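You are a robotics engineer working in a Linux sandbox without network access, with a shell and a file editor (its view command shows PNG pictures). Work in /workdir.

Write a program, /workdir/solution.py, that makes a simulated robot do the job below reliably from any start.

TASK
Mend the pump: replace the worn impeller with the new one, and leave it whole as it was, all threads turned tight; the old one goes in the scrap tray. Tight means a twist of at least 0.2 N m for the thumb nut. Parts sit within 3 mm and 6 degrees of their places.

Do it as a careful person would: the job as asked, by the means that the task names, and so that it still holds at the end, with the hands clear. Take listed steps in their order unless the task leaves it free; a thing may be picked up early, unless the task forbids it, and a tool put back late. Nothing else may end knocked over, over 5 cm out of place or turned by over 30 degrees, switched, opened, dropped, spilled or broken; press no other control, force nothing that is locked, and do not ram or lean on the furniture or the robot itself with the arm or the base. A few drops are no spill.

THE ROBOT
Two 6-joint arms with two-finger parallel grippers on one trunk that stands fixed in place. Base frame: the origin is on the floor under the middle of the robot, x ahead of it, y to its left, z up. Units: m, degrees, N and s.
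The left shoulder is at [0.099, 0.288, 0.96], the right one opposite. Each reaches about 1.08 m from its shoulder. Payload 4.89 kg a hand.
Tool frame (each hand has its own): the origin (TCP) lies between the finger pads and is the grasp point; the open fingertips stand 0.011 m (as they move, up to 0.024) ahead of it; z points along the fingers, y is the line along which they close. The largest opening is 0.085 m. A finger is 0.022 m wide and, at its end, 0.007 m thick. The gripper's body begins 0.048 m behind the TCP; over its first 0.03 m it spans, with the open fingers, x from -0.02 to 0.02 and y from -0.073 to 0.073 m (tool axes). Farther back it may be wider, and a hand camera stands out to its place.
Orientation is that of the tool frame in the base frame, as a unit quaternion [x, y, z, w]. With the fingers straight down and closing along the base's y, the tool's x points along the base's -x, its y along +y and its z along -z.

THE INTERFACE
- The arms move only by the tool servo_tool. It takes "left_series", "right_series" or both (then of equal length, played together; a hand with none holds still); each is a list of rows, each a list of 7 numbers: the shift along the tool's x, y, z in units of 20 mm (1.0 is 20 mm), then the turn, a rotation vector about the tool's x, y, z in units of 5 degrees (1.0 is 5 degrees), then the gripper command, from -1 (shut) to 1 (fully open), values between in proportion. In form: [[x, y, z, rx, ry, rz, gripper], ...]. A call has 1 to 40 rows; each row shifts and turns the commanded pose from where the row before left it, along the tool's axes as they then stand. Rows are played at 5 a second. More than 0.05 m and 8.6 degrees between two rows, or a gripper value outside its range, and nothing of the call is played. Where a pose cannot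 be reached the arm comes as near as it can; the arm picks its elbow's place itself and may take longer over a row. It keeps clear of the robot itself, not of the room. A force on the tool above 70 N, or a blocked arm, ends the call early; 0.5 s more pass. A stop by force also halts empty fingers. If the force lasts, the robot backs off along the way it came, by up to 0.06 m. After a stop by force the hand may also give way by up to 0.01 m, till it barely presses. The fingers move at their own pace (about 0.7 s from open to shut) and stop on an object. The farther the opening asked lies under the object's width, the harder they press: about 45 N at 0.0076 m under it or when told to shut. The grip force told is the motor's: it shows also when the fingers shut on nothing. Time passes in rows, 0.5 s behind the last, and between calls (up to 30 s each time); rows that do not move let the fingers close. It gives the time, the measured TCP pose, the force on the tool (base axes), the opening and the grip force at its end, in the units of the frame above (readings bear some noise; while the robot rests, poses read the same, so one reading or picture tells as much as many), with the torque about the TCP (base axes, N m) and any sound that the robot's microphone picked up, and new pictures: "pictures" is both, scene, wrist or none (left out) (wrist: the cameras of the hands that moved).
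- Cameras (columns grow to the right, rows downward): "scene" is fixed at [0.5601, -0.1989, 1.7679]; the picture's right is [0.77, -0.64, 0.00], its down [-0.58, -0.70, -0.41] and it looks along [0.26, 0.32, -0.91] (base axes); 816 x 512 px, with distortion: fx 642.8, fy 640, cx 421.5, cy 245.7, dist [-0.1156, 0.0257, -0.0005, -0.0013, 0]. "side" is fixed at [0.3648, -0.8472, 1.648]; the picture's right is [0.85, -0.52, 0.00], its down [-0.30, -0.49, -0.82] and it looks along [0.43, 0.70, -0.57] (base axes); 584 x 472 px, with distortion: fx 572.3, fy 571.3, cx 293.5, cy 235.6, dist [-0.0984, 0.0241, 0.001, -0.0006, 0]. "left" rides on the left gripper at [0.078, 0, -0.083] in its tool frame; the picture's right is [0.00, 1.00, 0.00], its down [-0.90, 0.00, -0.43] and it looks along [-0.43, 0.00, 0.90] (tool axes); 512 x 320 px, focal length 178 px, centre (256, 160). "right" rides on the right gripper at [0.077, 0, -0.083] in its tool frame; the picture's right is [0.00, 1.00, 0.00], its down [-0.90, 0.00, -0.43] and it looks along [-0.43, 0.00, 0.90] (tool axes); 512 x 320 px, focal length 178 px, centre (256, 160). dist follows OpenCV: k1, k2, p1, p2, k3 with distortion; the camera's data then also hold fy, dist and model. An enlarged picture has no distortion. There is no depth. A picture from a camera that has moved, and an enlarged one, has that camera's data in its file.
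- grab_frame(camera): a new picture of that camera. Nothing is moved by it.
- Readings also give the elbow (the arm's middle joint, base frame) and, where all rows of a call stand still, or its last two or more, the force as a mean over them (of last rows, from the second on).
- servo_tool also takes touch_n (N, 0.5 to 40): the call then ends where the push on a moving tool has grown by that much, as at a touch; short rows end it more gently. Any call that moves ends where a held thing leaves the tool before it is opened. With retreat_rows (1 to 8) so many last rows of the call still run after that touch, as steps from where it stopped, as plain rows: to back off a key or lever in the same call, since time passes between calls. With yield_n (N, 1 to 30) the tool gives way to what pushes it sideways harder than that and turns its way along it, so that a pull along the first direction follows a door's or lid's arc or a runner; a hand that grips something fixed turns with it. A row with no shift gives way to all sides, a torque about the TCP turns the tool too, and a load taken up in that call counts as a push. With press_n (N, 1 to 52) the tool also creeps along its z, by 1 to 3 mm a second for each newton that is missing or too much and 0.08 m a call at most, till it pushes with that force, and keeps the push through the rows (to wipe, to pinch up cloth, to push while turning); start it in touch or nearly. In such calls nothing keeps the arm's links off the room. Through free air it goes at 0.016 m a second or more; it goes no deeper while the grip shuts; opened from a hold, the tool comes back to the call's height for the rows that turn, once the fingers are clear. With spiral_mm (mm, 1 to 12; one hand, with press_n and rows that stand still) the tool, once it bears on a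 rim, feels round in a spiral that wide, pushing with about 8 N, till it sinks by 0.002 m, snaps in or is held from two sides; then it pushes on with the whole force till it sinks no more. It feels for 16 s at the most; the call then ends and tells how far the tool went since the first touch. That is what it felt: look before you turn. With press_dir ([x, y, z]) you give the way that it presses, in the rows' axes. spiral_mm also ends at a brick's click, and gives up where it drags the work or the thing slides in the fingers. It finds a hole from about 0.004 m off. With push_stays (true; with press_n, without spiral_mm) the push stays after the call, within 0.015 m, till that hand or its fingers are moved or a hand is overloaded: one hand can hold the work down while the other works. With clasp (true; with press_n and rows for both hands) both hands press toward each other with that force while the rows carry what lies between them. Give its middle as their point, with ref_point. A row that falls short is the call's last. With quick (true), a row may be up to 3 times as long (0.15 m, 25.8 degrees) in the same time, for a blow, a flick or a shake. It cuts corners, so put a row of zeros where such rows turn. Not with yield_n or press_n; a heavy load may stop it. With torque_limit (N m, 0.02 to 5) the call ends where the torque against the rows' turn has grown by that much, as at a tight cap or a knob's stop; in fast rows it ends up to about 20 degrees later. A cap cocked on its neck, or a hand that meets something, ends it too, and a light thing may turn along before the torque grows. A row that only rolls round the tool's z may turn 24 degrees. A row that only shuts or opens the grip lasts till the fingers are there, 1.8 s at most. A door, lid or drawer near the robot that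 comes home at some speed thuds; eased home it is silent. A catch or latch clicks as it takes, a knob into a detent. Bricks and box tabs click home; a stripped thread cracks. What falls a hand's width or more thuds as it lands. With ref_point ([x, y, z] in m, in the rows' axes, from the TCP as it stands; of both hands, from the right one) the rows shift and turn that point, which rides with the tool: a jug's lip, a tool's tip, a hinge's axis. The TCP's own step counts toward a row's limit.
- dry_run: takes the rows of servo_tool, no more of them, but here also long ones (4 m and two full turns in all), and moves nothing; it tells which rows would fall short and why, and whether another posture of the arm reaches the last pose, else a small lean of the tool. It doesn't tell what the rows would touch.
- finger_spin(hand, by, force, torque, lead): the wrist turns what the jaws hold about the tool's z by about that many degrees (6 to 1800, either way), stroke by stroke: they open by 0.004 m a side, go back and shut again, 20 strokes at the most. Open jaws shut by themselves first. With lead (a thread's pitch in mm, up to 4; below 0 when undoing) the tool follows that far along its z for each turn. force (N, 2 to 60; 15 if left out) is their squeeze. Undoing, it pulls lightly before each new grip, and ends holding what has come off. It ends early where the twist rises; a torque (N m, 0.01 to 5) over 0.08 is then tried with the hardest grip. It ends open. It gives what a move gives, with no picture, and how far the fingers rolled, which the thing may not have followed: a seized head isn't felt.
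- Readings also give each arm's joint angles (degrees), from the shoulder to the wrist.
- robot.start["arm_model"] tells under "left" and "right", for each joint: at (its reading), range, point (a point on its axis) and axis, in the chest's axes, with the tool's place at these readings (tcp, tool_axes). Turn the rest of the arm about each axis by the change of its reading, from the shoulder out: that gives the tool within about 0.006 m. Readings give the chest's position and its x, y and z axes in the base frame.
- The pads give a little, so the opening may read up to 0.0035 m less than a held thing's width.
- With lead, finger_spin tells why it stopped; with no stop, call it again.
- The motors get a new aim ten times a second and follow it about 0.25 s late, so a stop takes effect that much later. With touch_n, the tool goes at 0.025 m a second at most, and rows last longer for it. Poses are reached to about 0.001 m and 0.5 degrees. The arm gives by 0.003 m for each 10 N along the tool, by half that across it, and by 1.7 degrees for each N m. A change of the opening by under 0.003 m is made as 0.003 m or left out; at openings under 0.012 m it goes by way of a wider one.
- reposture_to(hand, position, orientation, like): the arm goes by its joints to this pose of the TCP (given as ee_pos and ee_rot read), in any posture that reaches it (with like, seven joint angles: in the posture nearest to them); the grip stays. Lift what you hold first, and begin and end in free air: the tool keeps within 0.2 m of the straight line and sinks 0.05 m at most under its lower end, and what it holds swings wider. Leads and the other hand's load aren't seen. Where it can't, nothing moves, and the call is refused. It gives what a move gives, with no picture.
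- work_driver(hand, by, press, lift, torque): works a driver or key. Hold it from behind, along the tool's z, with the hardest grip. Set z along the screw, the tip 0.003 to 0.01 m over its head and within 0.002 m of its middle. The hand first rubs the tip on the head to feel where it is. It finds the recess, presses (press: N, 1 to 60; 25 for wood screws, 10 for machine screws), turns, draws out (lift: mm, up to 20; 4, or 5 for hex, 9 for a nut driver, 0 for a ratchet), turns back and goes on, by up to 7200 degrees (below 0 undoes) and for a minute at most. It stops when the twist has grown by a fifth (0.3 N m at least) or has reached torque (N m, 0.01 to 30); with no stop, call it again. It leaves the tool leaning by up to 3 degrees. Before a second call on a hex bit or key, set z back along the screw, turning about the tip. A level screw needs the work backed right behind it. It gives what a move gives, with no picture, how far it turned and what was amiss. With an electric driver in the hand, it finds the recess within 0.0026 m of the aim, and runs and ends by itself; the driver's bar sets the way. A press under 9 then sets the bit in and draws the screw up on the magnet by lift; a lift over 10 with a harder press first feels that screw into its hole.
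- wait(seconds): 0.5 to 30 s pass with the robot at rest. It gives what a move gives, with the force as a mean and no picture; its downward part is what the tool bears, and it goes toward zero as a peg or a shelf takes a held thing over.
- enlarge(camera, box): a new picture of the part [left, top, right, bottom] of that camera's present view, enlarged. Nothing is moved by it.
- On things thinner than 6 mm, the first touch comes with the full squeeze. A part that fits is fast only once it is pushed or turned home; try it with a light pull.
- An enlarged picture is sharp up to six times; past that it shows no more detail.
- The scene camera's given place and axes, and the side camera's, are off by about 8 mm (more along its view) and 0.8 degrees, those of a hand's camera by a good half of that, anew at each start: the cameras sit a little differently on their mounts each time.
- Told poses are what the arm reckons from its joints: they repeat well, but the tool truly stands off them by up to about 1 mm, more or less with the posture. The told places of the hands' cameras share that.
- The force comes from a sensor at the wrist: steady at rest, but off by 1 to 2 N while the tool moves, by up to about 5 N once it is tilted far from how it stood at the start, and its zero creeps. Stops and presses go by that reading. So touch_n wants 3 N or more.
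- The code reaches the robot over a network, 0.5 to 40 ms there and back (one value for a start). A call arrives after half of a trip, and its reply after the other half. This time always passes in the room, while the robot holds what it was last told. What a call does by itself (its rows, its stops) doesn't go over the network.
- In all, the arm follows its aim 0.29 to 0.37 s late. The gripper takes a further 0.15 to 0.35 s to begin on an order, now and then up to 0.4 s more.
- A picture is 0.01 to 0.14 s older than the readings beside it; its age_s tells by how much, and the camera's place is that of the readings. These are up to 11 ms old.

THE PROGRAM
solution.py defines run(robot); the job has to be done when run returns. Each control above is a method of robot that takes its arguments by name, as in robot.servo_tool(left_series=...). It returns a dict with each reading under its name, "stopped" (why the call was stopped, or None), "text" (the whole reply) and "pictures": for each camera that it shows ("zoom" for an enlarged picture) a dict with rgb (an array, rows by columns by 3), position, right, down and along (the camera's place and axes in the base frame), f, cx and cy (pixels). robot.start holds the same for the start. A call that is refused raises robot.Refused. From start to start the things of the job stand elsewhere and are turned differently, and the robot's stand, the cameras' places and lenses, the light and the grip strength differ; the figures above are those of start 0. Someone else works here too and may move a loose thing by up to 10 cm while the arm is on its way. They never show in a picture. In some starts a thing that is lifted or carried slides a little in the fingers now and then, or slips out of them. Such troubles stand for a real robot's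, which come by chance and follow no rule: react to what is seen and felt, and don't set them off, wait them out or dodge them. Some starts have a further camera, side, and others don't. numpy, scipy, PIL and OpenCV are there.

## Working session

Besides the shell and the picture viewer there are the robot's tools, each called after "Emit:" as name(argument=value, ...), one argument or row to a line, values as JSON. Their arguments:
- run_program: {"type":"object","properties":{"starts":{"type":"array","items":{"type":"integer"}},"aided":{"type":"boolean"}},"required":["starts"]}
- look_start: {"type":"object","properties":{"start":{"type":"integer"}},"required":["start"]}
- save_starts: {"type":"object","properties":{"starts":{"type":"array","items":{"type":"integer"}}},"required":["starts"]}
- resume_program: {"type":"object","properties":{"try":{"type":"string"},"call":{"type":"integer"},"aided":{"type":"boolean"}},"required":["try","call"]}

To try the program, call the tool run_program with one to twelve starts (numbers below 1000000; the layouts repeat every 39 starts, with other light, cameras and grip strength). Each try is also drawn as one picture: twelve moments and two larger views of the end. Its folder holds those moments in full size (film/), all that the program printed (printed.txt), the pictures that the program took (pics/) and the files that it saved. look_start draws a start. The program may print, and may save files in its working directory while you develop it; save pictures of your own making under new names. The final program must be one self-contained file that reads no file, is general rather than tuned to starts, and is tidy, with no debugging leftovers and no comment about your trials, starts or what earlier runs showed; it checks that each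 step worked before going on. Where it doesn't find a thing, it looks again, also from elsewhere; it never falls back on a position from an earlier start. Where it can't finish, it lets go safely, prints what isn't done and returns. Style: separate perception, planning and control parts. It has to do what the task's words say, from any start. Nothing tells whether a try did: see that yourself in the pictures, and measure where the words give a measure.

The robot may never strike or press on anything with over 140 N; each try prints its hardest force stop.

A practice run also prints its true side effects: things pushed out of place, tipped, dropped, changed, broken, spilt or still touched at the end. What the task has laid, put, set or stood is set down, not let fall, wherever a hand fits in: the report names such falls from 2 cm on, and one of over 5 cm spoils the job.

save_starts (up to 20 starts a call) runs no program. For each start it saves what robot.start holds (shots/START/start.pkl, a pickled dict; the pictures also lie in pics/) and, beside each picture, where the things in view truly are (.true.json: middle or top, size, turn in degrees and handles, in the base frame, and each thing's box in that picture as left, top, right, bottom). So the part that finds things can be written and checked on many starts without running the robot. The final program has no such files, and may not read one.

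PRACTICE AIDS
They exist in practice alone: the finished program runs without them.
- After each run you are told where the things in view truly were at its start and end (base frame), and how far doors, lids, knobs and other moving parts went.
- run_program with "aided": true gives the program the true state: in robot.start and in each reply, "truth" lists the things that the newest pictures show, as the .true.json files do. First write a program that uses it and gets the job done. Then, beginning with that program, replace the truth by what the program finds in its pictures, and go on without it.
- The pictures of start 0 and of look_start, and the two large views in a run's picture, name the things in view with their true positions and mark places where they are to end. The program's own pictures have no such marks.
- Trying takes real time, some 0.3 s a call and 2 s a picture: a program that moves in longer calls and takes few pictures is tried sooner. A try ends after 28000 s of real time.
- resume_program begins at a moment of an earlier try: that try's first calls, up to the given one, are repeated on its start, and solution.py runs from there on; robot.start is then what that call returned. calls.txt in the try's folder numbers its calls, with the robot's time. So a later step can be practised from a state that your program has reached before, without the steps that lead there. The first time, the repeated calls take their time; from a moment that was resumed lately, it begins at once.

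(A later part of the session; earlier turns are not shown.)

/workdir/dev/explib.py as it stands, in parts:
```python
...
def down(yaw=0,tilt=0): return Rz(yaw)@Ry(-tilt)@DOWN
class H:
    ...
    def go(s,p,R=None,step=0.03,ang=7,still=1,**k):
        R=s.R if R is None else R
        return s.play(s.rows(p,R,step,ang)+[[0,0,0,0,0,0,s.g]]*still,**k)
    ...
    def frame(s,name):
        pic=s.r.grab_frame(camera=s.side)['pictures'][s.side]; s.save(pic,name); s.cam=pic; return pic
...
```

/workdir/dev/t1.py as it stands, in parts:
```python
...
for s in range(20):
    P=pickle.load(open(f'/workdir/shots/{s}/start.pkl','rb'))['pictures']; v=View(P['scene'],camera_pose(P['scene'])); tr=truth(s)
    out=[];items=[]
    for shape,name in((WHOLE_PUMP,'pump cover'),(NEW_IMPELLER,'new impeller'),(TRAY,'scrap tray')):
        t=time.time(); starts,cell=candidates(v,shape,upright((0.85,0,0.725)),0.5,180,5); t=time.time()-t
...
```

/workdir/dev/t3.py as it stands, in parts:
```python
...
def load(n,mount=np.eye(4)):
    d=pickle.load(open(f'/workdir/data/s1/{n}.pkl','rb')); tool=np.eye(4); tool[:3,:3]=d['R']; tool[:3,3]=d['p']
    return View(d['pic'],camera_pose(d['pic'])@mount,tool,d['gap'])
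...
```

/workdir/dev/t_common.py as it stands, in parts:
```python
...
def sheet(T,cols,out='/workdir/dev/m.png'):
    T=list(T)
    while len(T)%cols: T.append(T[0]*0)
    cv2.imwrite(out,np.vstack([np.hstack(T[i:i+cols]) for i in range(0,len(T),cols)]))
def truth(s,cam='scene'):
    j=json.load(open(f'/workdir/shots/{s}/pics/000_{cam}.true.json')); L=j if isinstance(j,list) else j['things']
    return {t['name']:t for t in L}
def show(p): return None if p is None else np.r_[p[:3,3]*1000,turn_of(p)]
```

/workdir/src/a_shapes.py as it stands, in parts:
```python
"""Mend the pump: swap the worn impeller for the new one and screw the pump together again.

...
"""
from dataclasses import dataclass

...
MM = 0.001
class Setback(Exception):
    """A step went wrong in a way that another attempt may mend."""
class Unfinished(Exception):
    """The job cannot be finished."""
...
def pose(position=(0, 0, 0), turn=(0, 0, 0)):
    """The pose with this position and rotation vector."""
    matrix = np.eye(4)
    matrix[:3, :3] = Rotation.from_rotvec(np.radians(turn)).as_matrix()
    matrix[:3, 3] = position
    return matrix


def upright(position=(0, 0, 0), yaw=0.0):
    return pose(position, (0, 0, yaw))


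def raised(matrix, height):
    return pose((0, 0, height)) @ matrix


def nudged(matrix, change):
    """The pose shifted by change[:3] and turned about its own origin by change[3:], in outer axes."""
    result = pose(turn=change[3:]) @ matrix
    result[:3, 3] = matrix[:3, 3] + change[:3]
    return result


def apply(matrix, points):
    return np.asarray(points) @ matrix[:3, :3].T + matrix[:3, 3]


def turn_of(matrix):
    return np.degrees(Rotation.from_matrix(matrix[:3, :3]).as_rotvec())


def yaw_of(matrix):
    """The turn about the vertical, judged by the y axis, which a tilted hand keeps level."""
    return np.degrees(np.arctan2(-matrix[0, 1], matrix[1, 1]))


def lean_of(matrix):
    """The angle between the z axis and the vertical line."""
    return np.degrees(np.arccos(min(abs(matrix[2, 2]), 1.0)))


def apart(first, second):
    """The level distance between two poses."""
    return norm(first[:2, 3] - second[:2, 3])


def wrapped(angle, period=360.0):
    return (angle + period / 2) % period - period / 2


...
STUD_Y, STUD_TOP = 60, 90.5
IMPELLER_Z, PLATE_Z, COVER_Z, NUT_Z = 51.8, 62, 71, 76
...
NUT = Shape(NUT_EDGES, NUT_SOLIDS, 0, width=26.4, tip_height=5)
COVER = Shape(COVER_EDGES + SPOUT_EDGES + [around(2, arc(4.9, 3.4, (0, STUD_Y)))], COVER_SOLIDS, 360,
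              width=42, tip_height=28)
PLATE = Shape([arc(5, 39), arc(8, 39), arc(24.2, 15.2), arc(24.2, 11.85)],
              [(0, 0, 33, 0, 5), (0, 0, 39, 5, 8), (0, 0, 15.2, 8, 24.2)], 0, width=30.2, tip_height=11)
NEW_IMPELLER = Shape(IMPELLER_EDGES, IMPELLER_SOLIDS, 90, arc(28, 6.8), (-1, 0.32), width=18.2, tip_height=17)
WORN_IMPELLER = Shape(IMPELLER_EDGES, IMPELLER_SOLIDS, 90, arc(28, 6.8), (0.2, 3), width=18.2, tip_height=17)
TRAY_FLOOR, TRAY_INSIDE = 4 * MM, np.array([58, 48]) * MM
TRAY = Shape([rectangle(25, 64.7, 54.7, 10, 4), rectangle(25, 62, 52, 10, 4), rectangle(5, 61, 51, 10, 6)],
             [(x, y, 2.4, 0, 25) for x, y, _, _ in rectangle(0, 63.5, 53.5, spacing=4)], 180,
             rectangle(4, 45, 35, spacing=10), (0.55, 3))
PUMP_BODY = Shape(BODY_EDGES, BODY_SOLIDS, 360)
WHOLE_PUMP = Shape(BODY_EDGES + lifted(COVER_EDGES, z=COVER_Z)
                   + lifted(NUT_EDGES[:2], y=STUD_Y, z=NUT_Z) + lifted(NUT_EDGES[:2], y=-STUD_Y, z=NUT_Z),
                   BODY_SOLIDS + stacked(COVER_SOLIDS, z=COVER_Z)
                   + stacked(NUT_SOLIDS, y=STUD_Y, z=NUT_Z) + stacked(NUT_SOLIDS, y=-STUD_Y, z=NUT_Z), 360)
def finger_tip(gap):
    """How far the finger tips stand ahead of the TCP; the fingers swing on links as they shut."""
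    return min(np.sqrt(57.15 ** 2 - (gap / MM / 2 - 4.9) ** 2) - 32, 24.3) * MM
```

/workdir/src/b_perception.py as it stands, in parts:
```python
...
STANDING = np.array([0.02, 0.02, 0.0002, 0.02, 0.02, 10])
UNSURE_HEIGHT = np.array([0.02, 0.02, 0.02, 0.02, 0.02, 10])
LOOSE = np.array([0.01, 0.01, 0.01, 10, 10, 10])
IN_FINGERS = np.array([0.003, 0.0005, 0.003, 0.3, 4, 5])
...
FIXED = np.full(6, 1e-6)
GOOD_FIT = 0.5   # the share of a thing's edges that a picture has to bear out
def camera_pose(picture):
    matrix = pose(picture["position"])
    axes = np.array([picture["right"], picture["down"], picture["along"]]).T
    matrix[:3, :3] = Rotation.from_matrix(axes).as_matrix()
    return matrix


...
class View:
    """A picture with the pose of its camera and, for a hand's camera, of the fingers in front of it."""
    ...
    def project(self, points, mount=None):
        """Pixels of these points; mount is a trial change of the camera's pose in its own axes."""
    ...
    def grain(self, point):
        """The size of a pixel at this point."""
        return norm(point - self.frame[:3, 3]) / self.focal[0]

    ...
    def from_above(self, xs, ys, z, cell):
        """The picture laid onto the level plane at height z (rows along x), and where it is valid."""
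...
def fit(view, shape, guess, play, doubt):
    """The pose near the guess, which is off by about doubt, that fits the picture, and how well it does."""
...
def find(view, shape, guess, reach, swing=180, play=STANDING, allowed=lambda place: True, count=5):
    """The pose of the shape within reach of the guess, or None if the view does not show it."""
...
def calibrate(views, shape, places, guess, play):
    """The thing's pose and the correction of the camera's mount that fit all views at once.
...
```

View /workdir/dev/m1.png

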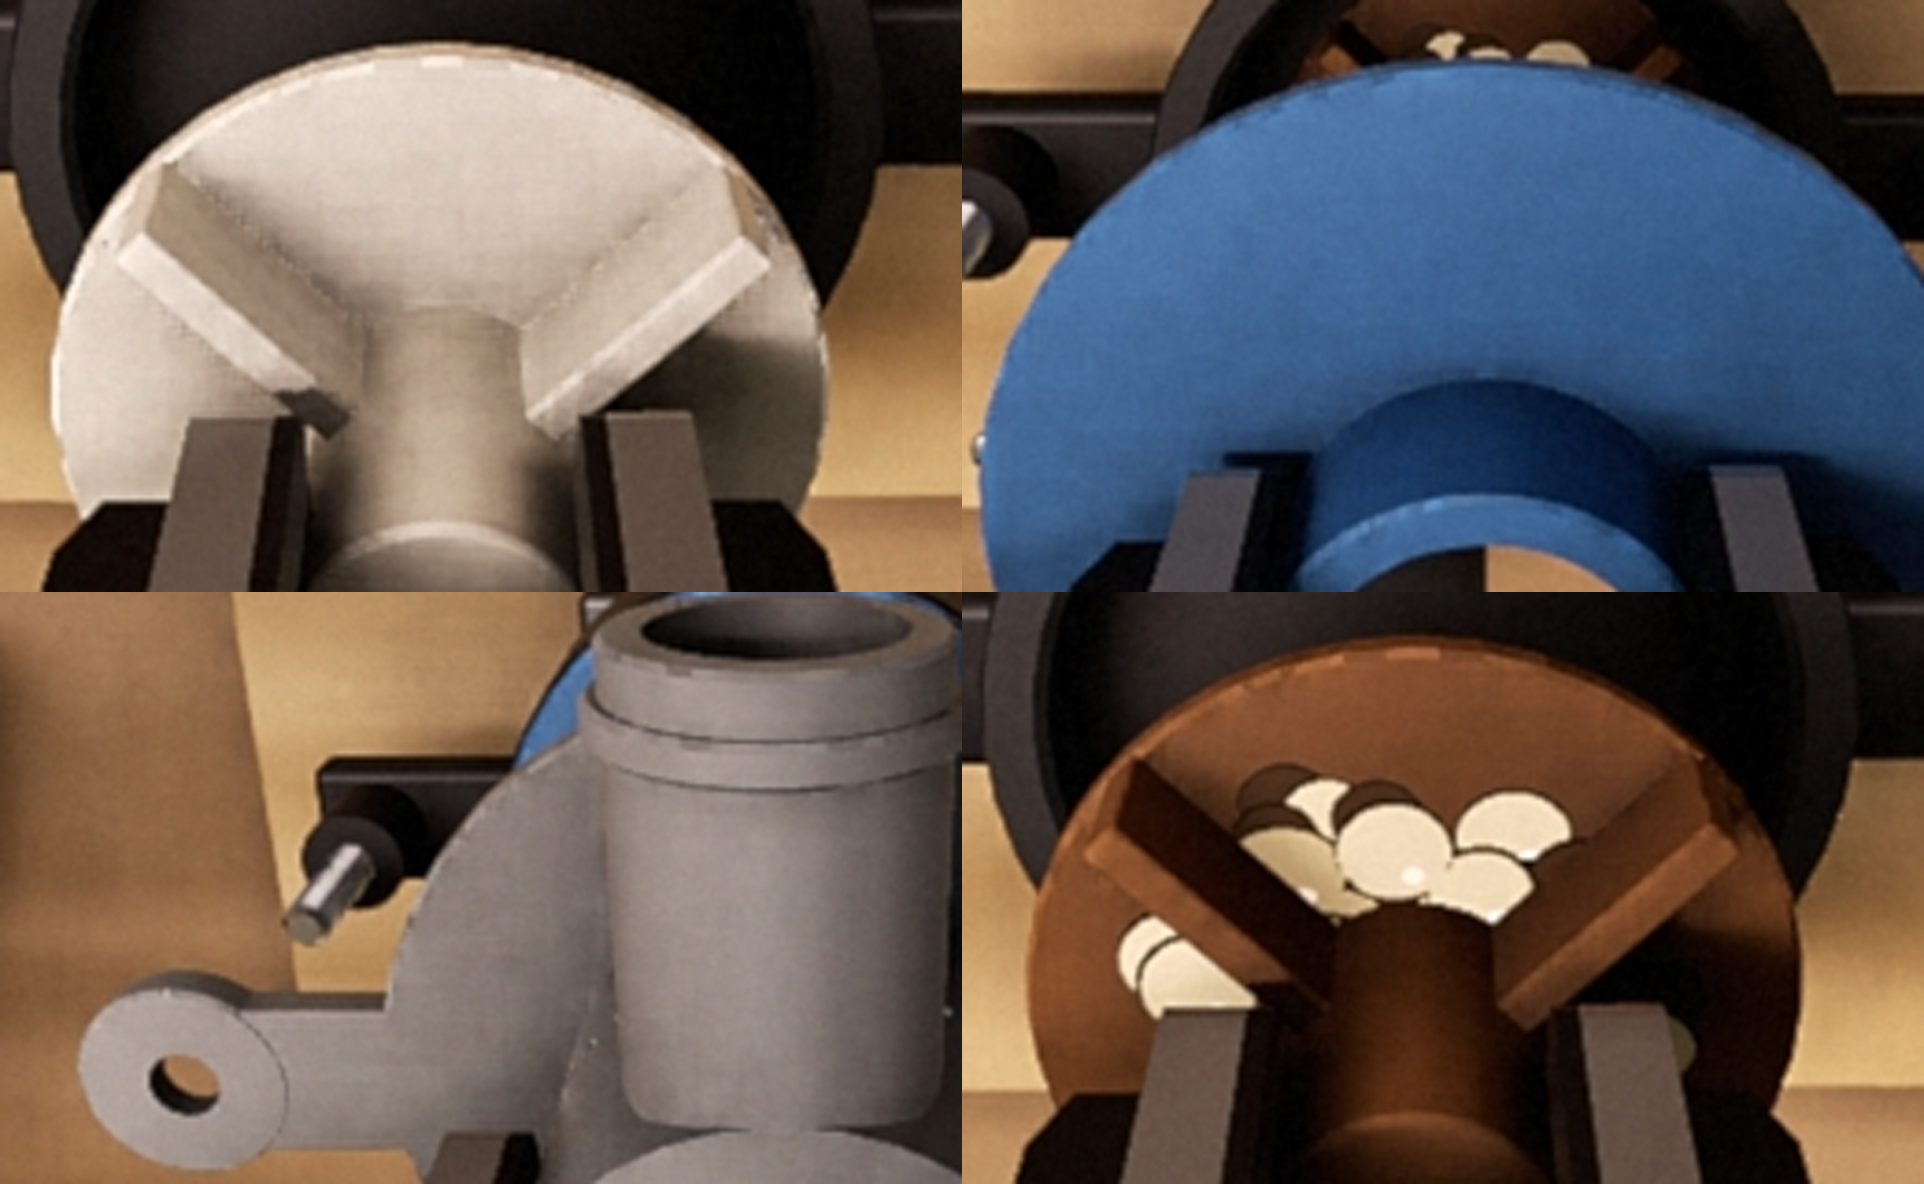

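```bash
cd /workdir; cat >> src/b_perception.py <<'E'
def find_in_fingers(view, shape, hold):
    """The pose of a held thing in the tool's frame, allowing for its having slid or swung between the pads."""
    pinch = pose((0, 0, finger_tip(shape.width) - 6 * MM))
    best, best_share = fit(view, shape, hold, IN_FINGERS, 2 * MM)
    best_share += 0.06
    for x, z, swing in product((-8, -4, 0, 4, 8), (-4, 0, 4, 8), (-24, -16, -8, 0, 8, 16, 24)):
        slid = pinch @ pose((x * MM, 0, z * MM), (0, swing, 0)) @ inv(pinch) @ hold
        place, share = fit(view, shape, slid, 2 * IN_FINGERS, 3 * MM)
        if share > best_share:
            best, best_share = place, share
    return best if best_share > GOOD_FIT else None


class FixedCamera:
    def __init__(self, robot, name):
        self.robot, self.name = robot, name
        self.correction = np.eye(4)

    def view(self):
        picture = self.robot.grab_frame(camera=self.name)["pictures"][self.name]
        return View(picture, self.correction @ camera_pose(picture))


class HandCamera:
    """A hand's camera. Its told pose is corrected for the play of its mount and the bias of the arm's readings."""

    def __init__(self, robot, arm):
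        self.robot, self.arm = robot, arm
        self.lens = robot.grab_frame(camera=arm.side)["pictures"][arm.side]
        self.in_tool = inv(arm.tool) @ camera_pose(self.lens)
        self.mount, self.bias = np.eye(4), np.eye(4)

    def view(self, shape=None, place=None, margin=0.0):
        """The whole picture, or an enlarged one round a shape at a pose."""
        if shape is None:
            picture = self.robot.grab_frame(camera=self.arm.side)["pictures"][self.arm.side]
        else:
            picture = self.robot.enlarge(camera=self.arm.side, box=self._box(shape, place, margin))["pictures"]["zoom"]
        view = View(picture, self.bias @ camera_pose(picture) @ self.mount, self.arm.tool, self.arm.gap)
        if self.arm.load is not None and self.arm.load.shape is not shape:
            view.load = self.arm.load.shape, self.arm.tool @ self.arm.hold
        return view

    def view_of_load(self):
        """An enlarged view of the held thing, in the tool's frame."""
        view = self.view(self.arm.load.shape, self.arm.tool @ self.arm.hold, 10 * MM)
        view.frame, view.tool = self.in_tool @ self.mount, np.eye(4)
        return view

    def _box(self, shape, place, margin):
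        whole = View(self.lens, self.arm.tool @ self.in_tool @ self.mount)
        pixels = whole.project(apply(place, shape.points))
        wanted = np.ptp(pixels, axis=0) + 2 * margin / whole.grain(place[:3, 3])
        size = whole.size * np.clip((wanted / whole.size).max(), 1 / 6, 1)
        corner = np.clip((pixels.min(0) + pixels.max(0) - size) / 2, 0, whole.size - size)
        return [int(round(value)) for value in (*corner, *(corner + size))]

    def learn_bias(self, views):
        """From views all round the tool's axis, part the camera's fixed offset from the readings' bias."""
        terms = np.vstack([np.c_[view.tool[:3, :3], np.eye(3)[:, :2]] for view in views])
        offsets = np.concatenate([view.frame[:3, 3] - view.tool[:3, 3] for view in views])
        solution = np.linalg.lstsq(terms, offsets, rcond=None)[0]
        turns = Rotation.from_matrix([(inv(view.tool) @ view.frame)[:3, :3] for view in views])
        self.in_tool = pose(solution[:3], np.degrees(turns.mean().as_rotvec()))
        self.bias = pose((-solution[3], -solution[4], 0))
        for view in views:
            view.frame = self.bias @ view.frame


class Bench:
    """A map of the bench top: where it is bare, and where things stand that are no part of the job."""

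    CELL = 0.005

    def __init__(self, view, pump, things):
        self.height = pump[2, 3]
        self.xs = pump[0, 3] + np.arange(-0.5, 0.5, self.CELL)
        self.ys = np.arange(-0.9, 0.9, self.CELL)
        self.cells = np.stack(np.meshgrid(self.xs, self.ys, indexing="ij"), -1)
        image, valid = view.from_above(self.xs, self.ys, self.height, self.CELL)
        red, green, blue = np.log(image + 8).transpose(2, 0, 1)
        colour = np.dstack([red - green, blue - green, green])
        round_pump = valid & (abs(norm(self.cells - pump[:2, 3], axis=2) - 0.18) < 0.05)
        alike = valid & (abs(colour - np.median(colour[round_pump], 0)) < [0.11, 0.16, 0.5]).all(2)
        alike = cv2.morphologyEx(alike.astype(np.uint8), cv2.MORPH_OPEN, np.ones((3, 3), np.uint8))
        _, labels = cv2.connectedComponents(alike, connectivity=4)
        bare = labels == np.bincount(labels[round_pump & (labels > 0)]).argmax()
        self.top = cv2.fillConvexPoly(np.zeros_like(alike), cv2.convexHull(cv2.findNonZero(bare.astype(np.uint8))), 1)
        for thing in things:
            near = norm(self.cells - thing.place[:2, 3], axis=2) < thing.shape.radius + 0.03
            bare |= near & (self.top > 0)
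        bare = cv2.morphologyEx(bare.astype(np.uint8), cv2.MORPH_CLOSE, np.ones((3, 3), np.uint8))
        self.room = cv2.distanceTransform(bare, cv2.DIST_L2, 5) * self.CELL
        strange = cv2.morphologyEx(self.top & (1 - bare), cv2.MORPH_OPEN, np.ones((5, 5), np.uint8))
        rim = self.cells[(strange > 0) & (cv2.erode(strange, np.ones((3, 3), np.uint8)) == 0)][::2]
        self.strangers = np.c_[rim, np.full(len(rim), self.CELL), np.full(len(rim), self.height + 0.12)]

    def carries(self, place):
        """Whether the pose lies over the bench top."""
        nearest = abs(self.xs - place[0, 3]).argmin(), abs(self.ys - place[1, 3]).argmin()
        return bool(self.top[nearest])


E
sed -i 's/^from dataclasses import dataclass$/from dataclasses import dataclass\nfrom itertools import product/' src/a_shapes.py
cat > src/c_planning.py <<'E'
# ======================================================================================
# Planning
# ======================================================================================

TILTS = (0, 10, -10, 18, -18, 26, -26, 34, -34)   # of the hand about its closing line
MAX_TWIST = 168                                   # of the wrist's last joint, either way
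SPARE_OPENING = 16 * MM
HOVER = 0.06


@dataclass(eq=False)
class Thing:
    """A thing of the job: where it was last seen or left, and where it sits in the pump."""
    name: str
    shape: Shape
    place: np.ndarray
    seat: np.ndarray = None

    def over_seat(self, highest=10 * MM):
        return (self.seat is not None and apart(self.place, self.seat) < 4 * MM
                and -4 * MM < self.place[2, 3] - self.seat[2, 3] < highest)


def hand_pose(position, yaw, tilt=0.0):
    """Fingers down, the camera behind them as seen along the yaw, their tips tilted forward."""
    return upright(position, yaw) @ pose(turn=(0, 180 - tilt, 0))


class Reach:
    """Where one arm can put its hand."""

    LINKS, WRIST_ASIDE, WRIST_AHEAD, HAND = 0.817, 0.134, 0.1, 0.242
    EASY_RANGE = 0.87

    def __init__(self, start, side):
        first_joint = np.array(start["arm_model"][side]["point"][0])
        self.shoulder = np.array(start["chest position"]) + first_joint @ np.array(start["chest axes"])
        self.sense = 1 if side == "left" else -1

    def bearing(self, position):
        x, y = position[:2] - self.shoulder[:2]
        return np.degrees(np.arctan2(y, x))

    def plane(self, tool):
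        """The bearing of the upright plane in which the arm's links lie."""
        wrist = apply(tool, (0, 0, -self.HAND))
        aside = np.arcsin(min(self.WRIST_ASIDE / norm(wrist[:2] - self.shoulder[:2]), 1))
        return self.bearing(wrist) + self.sense * np.degrees(aside)

    def twist(self, tool):
        return wrapped(yaw_of(tool) - self.plane(tool))

    def twisted(self, position, twist):
        """The upright hand pose at this position with the wrist's last joint at this angle."""
        return hand_pose(position, self.plane(hand_pose(position, 0)) + twist)

    def slack(self, tool):
        """How much shorter than the straight arm the links stand."""
        in_plane = upright(yaw=-self.plane(tool)) @ pose(-self.shoulder) @ tool
        wrist = apply(in_plane, (0, 0, -self.HAND))[[0, 2]]
        ahead = np.array([-in_plane[2, 2], in_plane[0, 2]])
        return self.LINKS - norm(wrist - self.WRIST_AHEAD * ahead / norm(ahead))

    def allows(self, tool):
        return min(self.slack(tool), self.slack(raised(tool, 0.03))) > 7 * MM and abs(self.twist(tool)) < MAX_TWIST

    def drawn_in(self, tool):
        """The pose, moved toward the shoulder as far as it takes to reach it."""
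        tool = tool.copy()
        inward = self.shoulder[:2] - tool[:2, 3]
        for _ in range(500):
            if self.slack(tool) > 6 * MM:
                break
            tool[:2, 3] += inward / norm(inward) * MM
        return tool

    def way(self, start, goal, step, turn=8.0):
        """Poses from start to goal, in even steps, turning the way round that the wrist allows."""
        swing = self.twist(goal) - self.twist(start) + self.plane(goal) - self.plane(start)
        rest = turn_of(inv(start) @ upright(yaw=-swing) @ goal)
        shift = goal[:3, 3] - start[:3, 3]
        count = int(max(norm(shift) / step, (abs(swing) + norm(rest)) / turn) + 0.999) or 1
        return [nudged(start @ pose(turn=share * rest), np.r_[share * shift, 0, 0, share * swing])
                for share in np.arange(count + 1) / count]


def hand_points(gap):
    """Points on the outside of the gripper and its camera, in the tool's frame."""
    tip, half = finger_tip(gap) / MM, gap / MM / 2
    slabs = [(tip, -11, 11, half + 8), (tip - 20, -11, 11, half + 11), (tip - 40, -18, 18, half + 21),
             (-48, -20, 20, 73), (-78, -40, 40, 73), (-62, 58, 100, 22), (-100, -50, 100, 45), (-240, -60, 60, 60)]
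    return np.array([(x, y, z) for z, x0, x1, y1 in slabs
                     for x in np.linspace(x0, x1, int((x1 - x0) / 14) + 2)
                     for y in np.linspace(-y1, y1, int(y1 / 7) + 2)]) * MM


def bulk_points(shape):
    """Points round the undersides of a shape's solids."""
    angles = np.radians(np.arange(0, 360, 30))
    return np.array([(x + radius * np.cos(angle), y + radius * np.sin(angle), bottom)
                     for x, y, radius, bottom, _ in shape.solids for angle in angles])


def posts(things):
    """The things as upright cylinders: rows of x, y, radius and the height of the top."""
    rows = [np.zeros((0, 4))]
    for thing in things:
        tops = apply(thing.place, thing.shape.solids[:, [0, 1, 4]])
        rows.append(np.c_[tops[:, :2], thing.shape.solids[:, 2], tops[:, 2]])
    return np.vstack(rows)


def clearance(points, obstacles):
    obstacles = obstacles[norm(obstacles[:, :2] - points[:, :2].mean(0), axis=1) < 0.22]
    beside = norm(points[:, None, :2] - obstacles[:, :2], axis=2) - obstacles[:, 2]
    return np.maximum(beside, points[:, None, 2] - obstacles[:, 3]).min(initial=1.0)


def travel_height(way, body, obstacles, floor, margin=0.018):
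    """The lowest height of the TCP at which the body, given in the tool's frame, passes over everything."""
    height = -np.inf
    for tool in way:
        points = apply(raised(tool, -tool[2, 3]), body)
        near = norm(points[:, None, :2] - obstacles[:, :2], axis=2) < obstacles[:, 2] + margin
        height = max(height, (np.where(near, obstacles[:, 3], floor) - points[:, None, 2]).max())
    return height + margin


def awkwardness(reach, tool, body, obstacles):
    """A cost of this hand pose: infinite out of reach, high where the hand comes close to something."""
    if not reach.allows(tool):
        return np.inf
    crowding = max(0.0, 0.015 - clearance(apply(tool, body), obstacles))
    return abs(reach.twist(tool)) / 180 + 200 * crowding + 30 * max(0.0, 0.025 - reach.slack(tool))


def grip_pose(shape, yaw, tilt=0.0):
    """The tool's pose, in the thing's frame, that pinches it on its axis with the tips at their height."""
    pad = 6 * MM
    height = shape.tip_height + pad * np.cos(np.radians(tilt)) + 11 * MM * abs(np.sin(np.radians(tilt)))
    return hand_pose((0, 0, height), yaw, tilt) @ pose((0, 0, pad - finger_tip(shape.width)))


def plan_release(reach, shape, hold, goals, obstacles):
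    """Of these poses for the held thing, the one that suits the arm best, and its cost."""
    body = hand_points(shape.width + SPARE_OPENING)
    costs = [awkwardness(reach, goal @ inv(hold), body, obstacles) for goal in goals]
    return goals[int(np.argmin(costs))], min(costs)


def plan_grasp(arms, thing, tilts, obstacles, goals=None, worst=np.inf):
    """The arm and grip pose that take the thing best, and can bring it to one of the goals; or None."""
    shape = thing.shape
    body = hand_points(shape.width + SPARE_OPENING)
    best, best_cost = None, worst
    for (rank, arm), tilt, yaw in product(enumerate(arms), tilts, range(0, 360, 180 if shape is COVER else 15)):
        cost = 0.2 * rank + abs(tilt) / 12 + (0.6 if shape.period and yaw % 90 else 0)
        grip = grip_pose(shape, yaw, tilt)
        if cost < best_cost:
            cost += awkwardness(arm.reach, thing.place @ grip, body, obstacles)
        if cost < best_cost and goals is not None:
            cost += plan_release(arm.reach, shape, inv(grip), goals, obstacles[:0])[1]
        if cost < best_cost:
            best, best_cost = (arm, grip), cost
    return best


def any_yaw(position, step=15):
    return [upright(position, yaw) for yaw in range(0, 360, step)]


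def seat_poses(part):
    """The poses in which a part goes into its seat."""
    return [part.seat @ upright(yaw=yaw) for yaw in np.arange(0, 360, part.shape.period or 360)]


def free_spot(bench, shape, obstacles, reaches, near):
    """A roomy place on the bench that all these arms reach, not far from the given pose."""
    cells, room = bench.cells[::2, ::2].reshape(-1, 2), bench.room[::2, ::2].ravel()
    farthest = np.max([norm(cells - reach.shoulder[:2], axis=1) for reach in reaches], axis=0)
    usable = (room > shape.radius) & (farthest < Reach.EASY_RANGE)
    cells, room, farthest = cells[usable], room[usable], farthest[usable]
    room = np.minimum(room, (norm(cells[:, None] - obstacles[:, :2], axis=2) - obstacles[:, 2]).min(1))
    if room.max(initial=0) < shape.radius + 0.008:
        raise Unfinished("there is no free place on the bench")
    merit = np.minimum(room - shape.radius, 0.07) - 0.08 * norm(cells - near[:2, 3], axis=1) - 0.1 * farthest
    return np.r_[cells[merit.argmax()], bench.height]


E
cat > src/d_control.py <<'E'
# ======================================================================================
# Control
# ======================================================================================

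STROKE = 2 * MAX_TWIST
PITCH = 1 * MM
THREAD_LENGTH = 6.5 * MM
SNUG, TIGHT = 0.15, 0.3   # N m


class Arm:
    """One arm: its moves, its fingers and what they hold."""

    def __init__(self, robot, side):
        self.robot, self.side = robot, side
        self.reach = Reach(robot.start, side)
        self.load, self.hold = None, None   # the held thing and its pose in the tool's frame
        self._read(robot.start)
        self.opening = min(self.gap, 0.085)
        self.camera = HandCamera(robot, self)

    def _read(self, reply):
        self.tool = pose(reply[f"{self.side}_ee_pos"])
        self.tool[:3, :3] = Rotation.from_quat(reply[f"{self.side}_ee_rot"]).as_matrix()
        self.gap = reply[f"{self.side}_finger_gap"]
        self.lift_force = reply[f"{self.side}_wrist_force"][2]
        self.torque = reply[f"{self.side}_ft_torque"][2]

    def _row(self, shift=(0, 0, 0), turn=(0, 0, 0)):
        return [*(float(value) / 0.02 for value in shift), *(float(value) / 5 for value in turn),
                float(self.opening) / 0.0425 - 1]

    def _rows_to(self, goal, step):
        way = self.reach.way(self.tool, goal, step)
        changes = [inv(before) @ after for before, after in zip(way, way[1:])]
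        return [self._row(change[:3, 3], turn_of(change)) for change in changes]

    def _rolling_rows(self, angle, rise=0.0, pace=24.0):
        """Rows that turn the upright hand anticlockwise, seen from above, about its own axis."""
        count = int(abs(angle) / pace + 0.999) or 1
        return [self._row((0, 0, -rise / count), (0, 0, -np.clip(angle / count, -pace, pace)))] * count

    def _play(self, rows, **options):
        """Play the rows; tells why they were stopped, if they were."""
        stopped = None
        while rows and not stopped:
            reply = self.robot.servo_tool(**{f"{self.side}_series": rows[:40]}, **options)
            self._read(reply)
            rows, stopped = rows[40:], reply["stopped"]
            if self.load is not None:
                self.load.place = self.tool @ self.hold
                if self.gap < self.load.shape.width - 5 * MM:
                    name, self.load = self.load.name, None
                    raise Setback(f"the {name} slipped out of the fingers")
        return stopped

    def move(self, goal, step=0.03):
        stopped = self._play(self._rows_to(goal, step) + [self._row()])
        if stopped or norm(self.tool[:3, 3] - goal[:3, 3]) > 0.01:
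            raise Setback(f"the {self.side} hand did not get where it should ({stopped or 'out of reach'})")

    def settle(self, goal, tolerance=0.3 * MM):
        """Move, and correct until the readings agree with the goal."""
        for _ in range(4):
            if norm(self.tool[:3, 3] - goal[:3, 3]) < tolerance and norm(turn_of(inv(self.tool) @ goal)) < 0.3:
                return
            self.move(goal, 0.015)

    def feel(self, goal, step=2 * MM, force=5.0):
        """Move slowly toward the goal; tells whether something was touched on the way."""
        return bool(self._play(self._rows_to(goal, step), touch_n=force))

    def wriggle(self):
        """Press the held part down, feeling round for its hole."""
        self._play([self._row()] * 3, press_n=10, spiral_mm=3)

    def set_fingers(self, opening):
        if opening != self.opening:
            self.opening = opening
            self._play([self._row()])

    def shut_on(self, thing):
        self.set_fingers(0.0)
        self._play([self._row()])
        if abs(self.gap - thing.shape.width) > 2.5 * MM:
            self.set_fingers(thing.shape.width + SPARE_OPENING)
            raise Setback(f"the fingers did not get hold of the {thing.name}")

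    def take_up(self, thing):
        """Count the thing between the shut fingers as held."""
        self.load, self.hold = thing, inv(self.tool) @ thing.place
        self.hold[1, 3] = 0

    def release(self, spare=SPARE_OPENING):
        thing, self.load = self.load, None
        self.set_fingers(thing.shape.width + spare)

    def regrip_nut(self, nut, height, twist):
        """Let go of a nut on its stud, wind the wrist to this twist, and grip it again at this height."""
        goal = self.reach.twisted(apply(raised(nut.seat, height) @ grip_pose(NUT, 0), (0, 0, 0)), twist)
        self.set_fingers(NUT.width + 9 * MM)
        self._play(self._rolling_rows(twist - self.reach.twist(self.tool), goal[2, 3] - self.tool[2, 3]))
        self.settle(goal, 0.5 * MM)
        self.shut_on(nut)

    def undo_stroke(self):
        """Turn the gripped nut one stroke up its thread, then pull lightly; tells whether it came free."""
        rise, pull = PITCH * STROKE / 360, 3 * MM
        height, force = self.tool[2, 3] + rise, self.lift_force
        if self._play(self._rolling_rows(STROKE, rise) + [self._row((0, 0, -pull))] + [self._row()] * 2):
            raise Setback("the nut does not turn")
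        if self.tool[2, 3] - height > 0.65 * pull and force - self.lift_force < 3:
            return True
        self._play([self._row((0, 0, pull))])
        return False

    def tighten_stroke(self):
        """Turn the gripped nut one stroke down its thread, pressing lightly; tells whether it became snug."""
        rows = [self._row((0, 0, MM))] + self._rolling_rows(-STROKE, -PITCH * STROKE / 360)
        return bool(self._play(rows, torque_limit=SNUG))

    def tighten(self, angle):
        """Turn the gripped nut slowly, by this angle at most; tells the twist that it then bears."""
        unloaded = self.torque
        self._play(self._rolling_rows(-angle, 0, 4.5), torque_limit=TIGHT)
        return self.torque - unloaded


E
cat > src/e_job.py <<'E'
# ======================================================================================
# The job
# ======================================================================================

USUAL_BENCH_HEIGHT = 0.73
ATTEMPTS = 6


class Workshop:
    """Both arms and all cameras, with what is known of the things: looking, taking and putting."""

    def __init__(self, robot):
        self.arms = [Arm(robot, side) for side in ("left", "right")]
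        self.fixed_cameras = [FixedCamera(robot, name) for name in ("scene", "side") if name in robot.start["pictures"]]
        self.things, self.bench, self.pump = [], None, None
        self.working = None   # the arm that is out over the bench

    # ---- moving

    def obstacles(self, but=None):
        return posts(thing for thing in self.things if thing is not but)

    def travel(self, arm, goal):
        """Bring the hand, and what it holds, to the goal: up, over all that is known, and down."""
        if self.working not in (None, arm):
            self.rest(self.working)
        self.working = arm
        goal = arm.reach.drawn_in(goal)
        body = hand_points(arm.gap)
        if arm.load is not None:
            body = np.vstack([body, apply(arm.hold, bulk_points(arm.load.shape))])
        height = travel_height(arm.reach.way(arm.tool, goal, 0.015), body, self.obstacles(arm.load), self.pump.place[2, 3])
        corners = [arm.reach.drawn_in(raised(end, height - end[2, 3])) for end in (arm.tool, goal) if end[2, 3] < height - 3 * MM]
        for corner in corners + [goal]:
            arm.move(corner, 0.04 if arm.load is None else 0.03)

    def rest(self, arm):
        """Take the hand out of the way, and out of the fixed cameras' view of the bench."""
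        goal = arm.reach.twisted(arm.reach.shoulder + [0.42, 0.1 * arm.reach.sense, 0.08], 0)
        if self.pump is None:
            arm.move(goal, 0.04)
        else:
            self.travel(arm, goal)
        self.working = None

    def viewpoint(self, arm, place, height, twist=0):
        return arm.reach.twisted(place[:3, 3] + [0, 0, height], twist)

    # ---- looking

    def survey(self):
        """Find the pump, measure it and the cameras against it, and map the bench."""
        for arm in self.arms:
            self.rest(arm)
        views = [camera.view() for camera in self.fixed_cameras]
        ahead = upright((0.85, 0, USUAL_BENCH_HEIGHT))
        sightings = [find(view, WHOLE_PUMP, ahead, 0.5, play=UNSURE_HEIGHT) for view in views]
        if all(place is None for place in sightings):
            raise Setback("the pump is not to be seen")
        self.pump = Thing("pump", WHOLE_PUMP, next(place for place in sightings if place is not None))
        self.things = [self.pump]
        self.arms.sort(key=lambda arm: norm(arm.reach.shoulder[:2] - self.pump.place[:2, 3]))
        self.measure_pump(self.arms[0])
        self.calibrate_helper(self.arms[1])
        for camera, view, place in zip(self.fixed_cameras, views, sightings):
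            if place is not None:
                camera.correction = self.pump.place @ inv(place)
                view.frame = camera.correction @ view.frame
        return views[0]

    def sight_pump(self, arm, play=UNSURE_HEIGHT):
        view = arm.camera.view(WHOLE_PUMP, self.pump.place, 5 * MM)
        place = find(view, WHOLE_PUMP, self.pump.place, 0.04, 8, play + [0, 0, 0, 0.7, 0.7, 0], count=2)
        if place is None:
            raise Setback(f"the {arm.side} hand's camera does not find the pump")
        return view, place

    def measure_pump(self, arm):
        """Feel the pump's height, then look at it from all round; that also shows how the camera sits."""
        top = WHOLE_PUMP.height
        self.travel(arm, self.viewpoint(arm, self.pump.place, top + 0.08))
        place = self.sight_pump(arm)[1]
        self.pump.place = upright(place[:3, 3], yaw_of(place))
        arm.set_fingers(0.0)
        on_top = self.viewpoint(arm, self.pump.place, top + finger_tip(0))
        arm.move(arm.reach.drawn_in(raised(on_top, 0.022)))
        if not arm.feel(raised(on_top, -0.025), force=4):
            raise Setback("the fingers did not touch the top of the pump")
        self.pump.place[2, 3] = arm.tool[2, 3] - finger_tip(0) - top
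        arm.move(arm.reach.drawn_in(raised(arm.tool, 0.03)))
        arm.set_fingers(0.085)
        sightings = []
        for twist, aside in ((-150, 0.03), (-75, -0.03), (0, 0.0), (75, 0.03), (150, -0.03)):
            beside = upright(self.pump.place[:3, 3], arm.reach.bearing(self.pump.place[:3, 3])) @ pose((0, aside, 0))
            arm.move(arm.reach.drawn_in(self.viewpoint(arm, beside, top + 0.055, twist)))
            sightings.append(self.sight_pump(arm))
        views, places = zip(*sightings)
        arm.camera.learn_bias(views)
        places = [arm.camera.bias @ place for place in places]
        place, arm.camera.mount, share = calibrate(views, WHOLE_PUMP, places, self.pump.place, STANDING)
        if share < GOOD_FIT:
            raise Setback("the views of the pump do not agree")
        self.pump.place = place

    def calibrate_helper(self, arm):
        """The other hand's camera needs less exactness: one look at the measured pump does."""
        self.travel(arm, self.viewpoint(arm, self.pump.place, WHOLE_PUMP.height + 0.07, -14 * arm.reach.sense))
        view, place = self.sight_pump(arm)
        arm.camera.mount = calibrate([view], WHOLE_PUMP, [place], self.pump.place, FIXED)[1]

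    def spot(self, view, thing, reach, wrong=()):
        """Search a view for a thing that lies somewhere on the bench; tells whether it is there."""
        def allowed(place):
            others = [other.place for other in self.things if other is not thing and other.shape is not TRAY]
            return ((self.bench is None or self.bench.carries(place))
                    and all(apart(place, other) > 0.02 for other in [*others, *wrong]))

        guess = upright((*thing.place[:2, 3], self.pump.place[2, 3]), yaw_of(thing.place))
        place = find(view, thing.shape, guess, reach, play=STANDING + [0, 0, 0.004, 0, 0, 0], allowed=allowed, count=10)
        if place is not None:
            thing.place = place
        return place is not None

    def seek(self, thing, wrong=()):
        """Find a lost thing: with the fixed cameras, then with the hands' cameras from several sides."""
        if self.working is not None and self.working.load is None:
            self.rest(self.working)
        if any(self.spot(camera.view(), thing, 0.6, wrong) for camera in self.fixed_cameras):
            return
        last = upright((*thing.place[:2, 3], self.pump.place[2, 3]))
        for (x, y), twist in (((0, 0), 0), ((0, 0.15), -90), ((0, -0.15), 90), ((-0.12, 0), 160), ((0, 0.3), 0), ((0, -0.3), 0)):
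            centre = last @ pose((x, y, 0))
            arm = next((arm for arm in self.arms if arm.load is not None),
                       min(self.arms, key=lambda arm: norm(arm.reach.shoulder - centre[:3, 3])))
            self.travel(arm, self.viewpoint(arm, centre, 0.2, twist))
            if self.spot(arm.camera.view(), thing, 0.4, wrong):
                return
        raise Setback(f"the {thing.name} is not to be found")

    def sight(self, arm, thing):
        """Measure a thing with the camera of the hand that hovers over it; tells whether it is there."""
        view = arm.camera.view(thing.shape, thing.place, 0.015)
        known_height = thing.over_seat(MM) or abs(thing.place[2, 3] - self.bench.height) < MM
        for play in [STANDING] * known_height + [UNSURE_HEIGHT]:
            place = find(view, thing.shape, upright(thing.place[:3, 3], yaw_of(thing.place)), 0.02, play=play, count=3)
            if place is not None:
                thing.place = place
                return True
        return False

    def approach(self, thing, plan):
        """Hover over a thing until it is seen where the plan has it; gives that plan."""
        wrong = []
        for _ in range(8):
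            arm, grip = chosen = plan()
            if arm.load is None:
                arm.set_fingers(thing.shape.width + SPARE_OPENING)
            self.travel(arm, raised(thing.place @ grip, HOVER))
            expected = thing.place
            if self.sight(arm, thing):
                if apart(thing.place, expected) < 8 * MM and abs(wrapped(yaw_of(thing.place) - yaw_of(expected))) < 10:
                    return chosen
                continue
            print(f"The {thing.name} is not where it was; looking for it.")
            wrong.append(expected)
            if not self.spot(arm.camera.view(), thing, 0.18, wrong):
                self.seek(thing, wrong[1:])
        raise Setback(f"the {thing.name} could not be pinned down")

    def check_hold(self, arm):
        hold = find_in_fingers(arm.camera.view_of_load(), arm.load.shape, arm.hold)
        if hold is None:
            raise Setback(f"the {arm.load.name} does not sit in the fingers as it should")
        arm.hold = hold

    # ---- taking and putting

    def reach_down(self, arm, thing, grip):
        """From hovering over a thing, bring the open fingers round it."""
        goal = thing.place @ grip
        arm.settle(raised(goal, thing.shape.height - thing.shape.tip_height + 8 * MM), 0.6 * MM)
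        if arm.feel(goal, 4 * MM) and arm.tool[2, 3] > goal[2, 3] + 2 * MM:
            raise Setback(f"the fingers met something on their way to the {thing.name}")

    def lift(self, arm, thing):
        arm.take_up(thing)
        if arm.feel(raised(arm.tool, 0.024), 5 * MM, 15):
            arm.release()
            raise Setback(f"the {thing.name} does not come away")

    def take(self, thing, arms, tilts, goals=None):
        """Take a thing so that it can be brought to one of the goals, by way of the bench if need be."""
        def plan():
            nonlocal direct
            in_pump = thing.over_seat()
            around = np.zeros((0, 4)) if in_pump else np.vstack([self.obstacles(thing), self.bench.strangers])
            chosen = plan_grasp(arms, thing, (0,) if in_pump else tilts, around, goals, worst=4)
            direct = chosen is not None
            chosen = chosen or plan_grasp(self.arms, thing, (0,) if in_pump else TILTS, around)
            if chosen is None:
                raise Unfinished(f"the {thing.name} lies out of reach")
            return chosen

        direct = False
        for _ in range(3):
            arm, grip = self.approach(thing, plan)
            self.reach_down(arm, thing, grip)
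            arm.shut_on(thing)
            self.lift(arm, thing)
            if direct:
                return arm
            self.put_aside(arm, self.arms)
        raise Setback(f"no good grip on the {thing.name} was found")

    def bring_over(self, arm, goals, height):
        """Carry the held thing to this height over the handiest of the goals, and see how it is held."""
        around = np.vstack([self.obstacles(arm.load), self.bench.strangers])
        goal, cost = plan_release(arm.reach, arm.load.shape, arm.hold, goals, around)
        if cost == np.inf:
            raise Setback(f"the {arm.load.name} cannot be brought there as it is held")
        self.travel(arm, raised(goal, height) @ inv(arm.hold))
        self.check_hold(arm)
        return goal

    def set_down(self, arm, goal):
        """Lower the held thing until it stands at the goal, and let go."""
        thing = arm.load
        arm.move(raised(goal, 8 * MM) @ inv(arm.hold), 0.015)
        if not arm.feel(raised(goal, -0.012) @ inv(arm.hold)):
            raise Setback(f"the {thing.name} found nothing to stand on")
        arm.release()
        thing.place = upright((*thing.place[:2, 3], goal[2, 3]), yaw_of(thing.place))
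        self.back_off(arm)

    def back_off(self, arm):
        arm.move(raised(arm.tool, 0.03), 0.015)

    def put_aside(self, arm, arms):
        """Stand the held thing on a free place of the bench that these arms reach."""
        thing = arm.load
        spot = free_spot(self.bench, thing.shape, self.obstacles(thing), [each.reach for each in arms], thing.place)
        self.set_down(arm, self.bring_over(arm, any_yaw(spot), 0.035))

    def recover(self):
        """After a setback: stand whatever is held on the bench, and get the hand clear."""
        arm = self.working
        if arm is None:
            return
        if arm.load is None:
            arm.set_fingers(max(arm.opening, arm.gap + 9 * MM if arm.gap > 0.01 else 0.035, 0))
        arm.move(arm.reach.drawn_in(raised(arm.tool, 0.03)), 0.01)
        if arm.load is not None:
            self.put_aside(arm, {arm, self.arms[0]})


class Repair:
    """The steps of the job, each checked and tried again if it fails."""

    def __init__(self, robot):
        self.shop = Workshop(robot)
        self.arm = self.nuts = self.cover = self.plate = self.worn = self.new = self.tray = None

    def steps(self):
        yield "find the pump, the new impeller and the tray", self.get_ready
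        for nut in self.nuts:
            yield f"take off the {nut.name}", partial(self.take_off, nut)
        for part in (self.cover, self.plate):
            yield f"take off the {part.name}", partial(self.take_off, part)
        yield "put the worn impeller in the scrap tray", self.scrap
        for part in (self.new, self.plate, self.cover):
            yield f"fit the {part.name}", partial(self.fit_part, part)
        for nut in self.nuts:
            yield f"screw on the {nut.name}", partial(self.screw_on, nut)
        for nut in reversed(self.nuts):
            yield f"tighten the {nut.name}", partial(self.tighten, nut)

    def run(self):
        for name, step in self.steps():
            for _ in range(ATTEMPTS):
                try:
                    step()
                    print(f"Done: {name}.")
                    break
                except Setback as setback:
                    print(f"Setback: {setback}.")
                    self.shop.recover()
            else:
                raise Unfinished(f"could not {name}")
        self.shop.rest(self.arm)

    def get_ready(self):
        shop = self.shop
        view = shop.survey()
        self.arm, pump = shop.arms[0], shop.pump

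        def part(name, shape, y, z):
            seat = pump.place @ pose((0, y * MM, z * MM))
            return Thing(name, shape, seat, seat)

        self.nuts = [part("first nut", NUT, STUD_Y, NUT_Z), part("second nut", NUT, -STUD_Y, NUT_Z)]
        self.cover = part("cover", COVER, 0, COVER_Z)
        self.plate = part("inlet plate", PLATE, 0, PLATE_Z)
        self.worn = part("worn impeller", WORN_IMPELLER, 0, IMPELLER_Z)
        self.new = Thing("new impeller", NEW_IMPELLER, pump.place)
        self.tray = Thing("scrap tray", TRAY, pump.place)
        for thing in (self.new, self.tray):
            if not shop.spot(view, thing, 0.7):
                shop.seek(thing)
            thing.place[2, 3] = pump.place[2, 3]
        shop.bench = Bench(view, pump.place, [pump, self.new, self.tray])
        pump.shape = PUMP_BODY
        shop.things += [*self.nuts, self.cover, self.plate, self.worn, self.new, self.tray]

    def reach_for_nut(self, nut):
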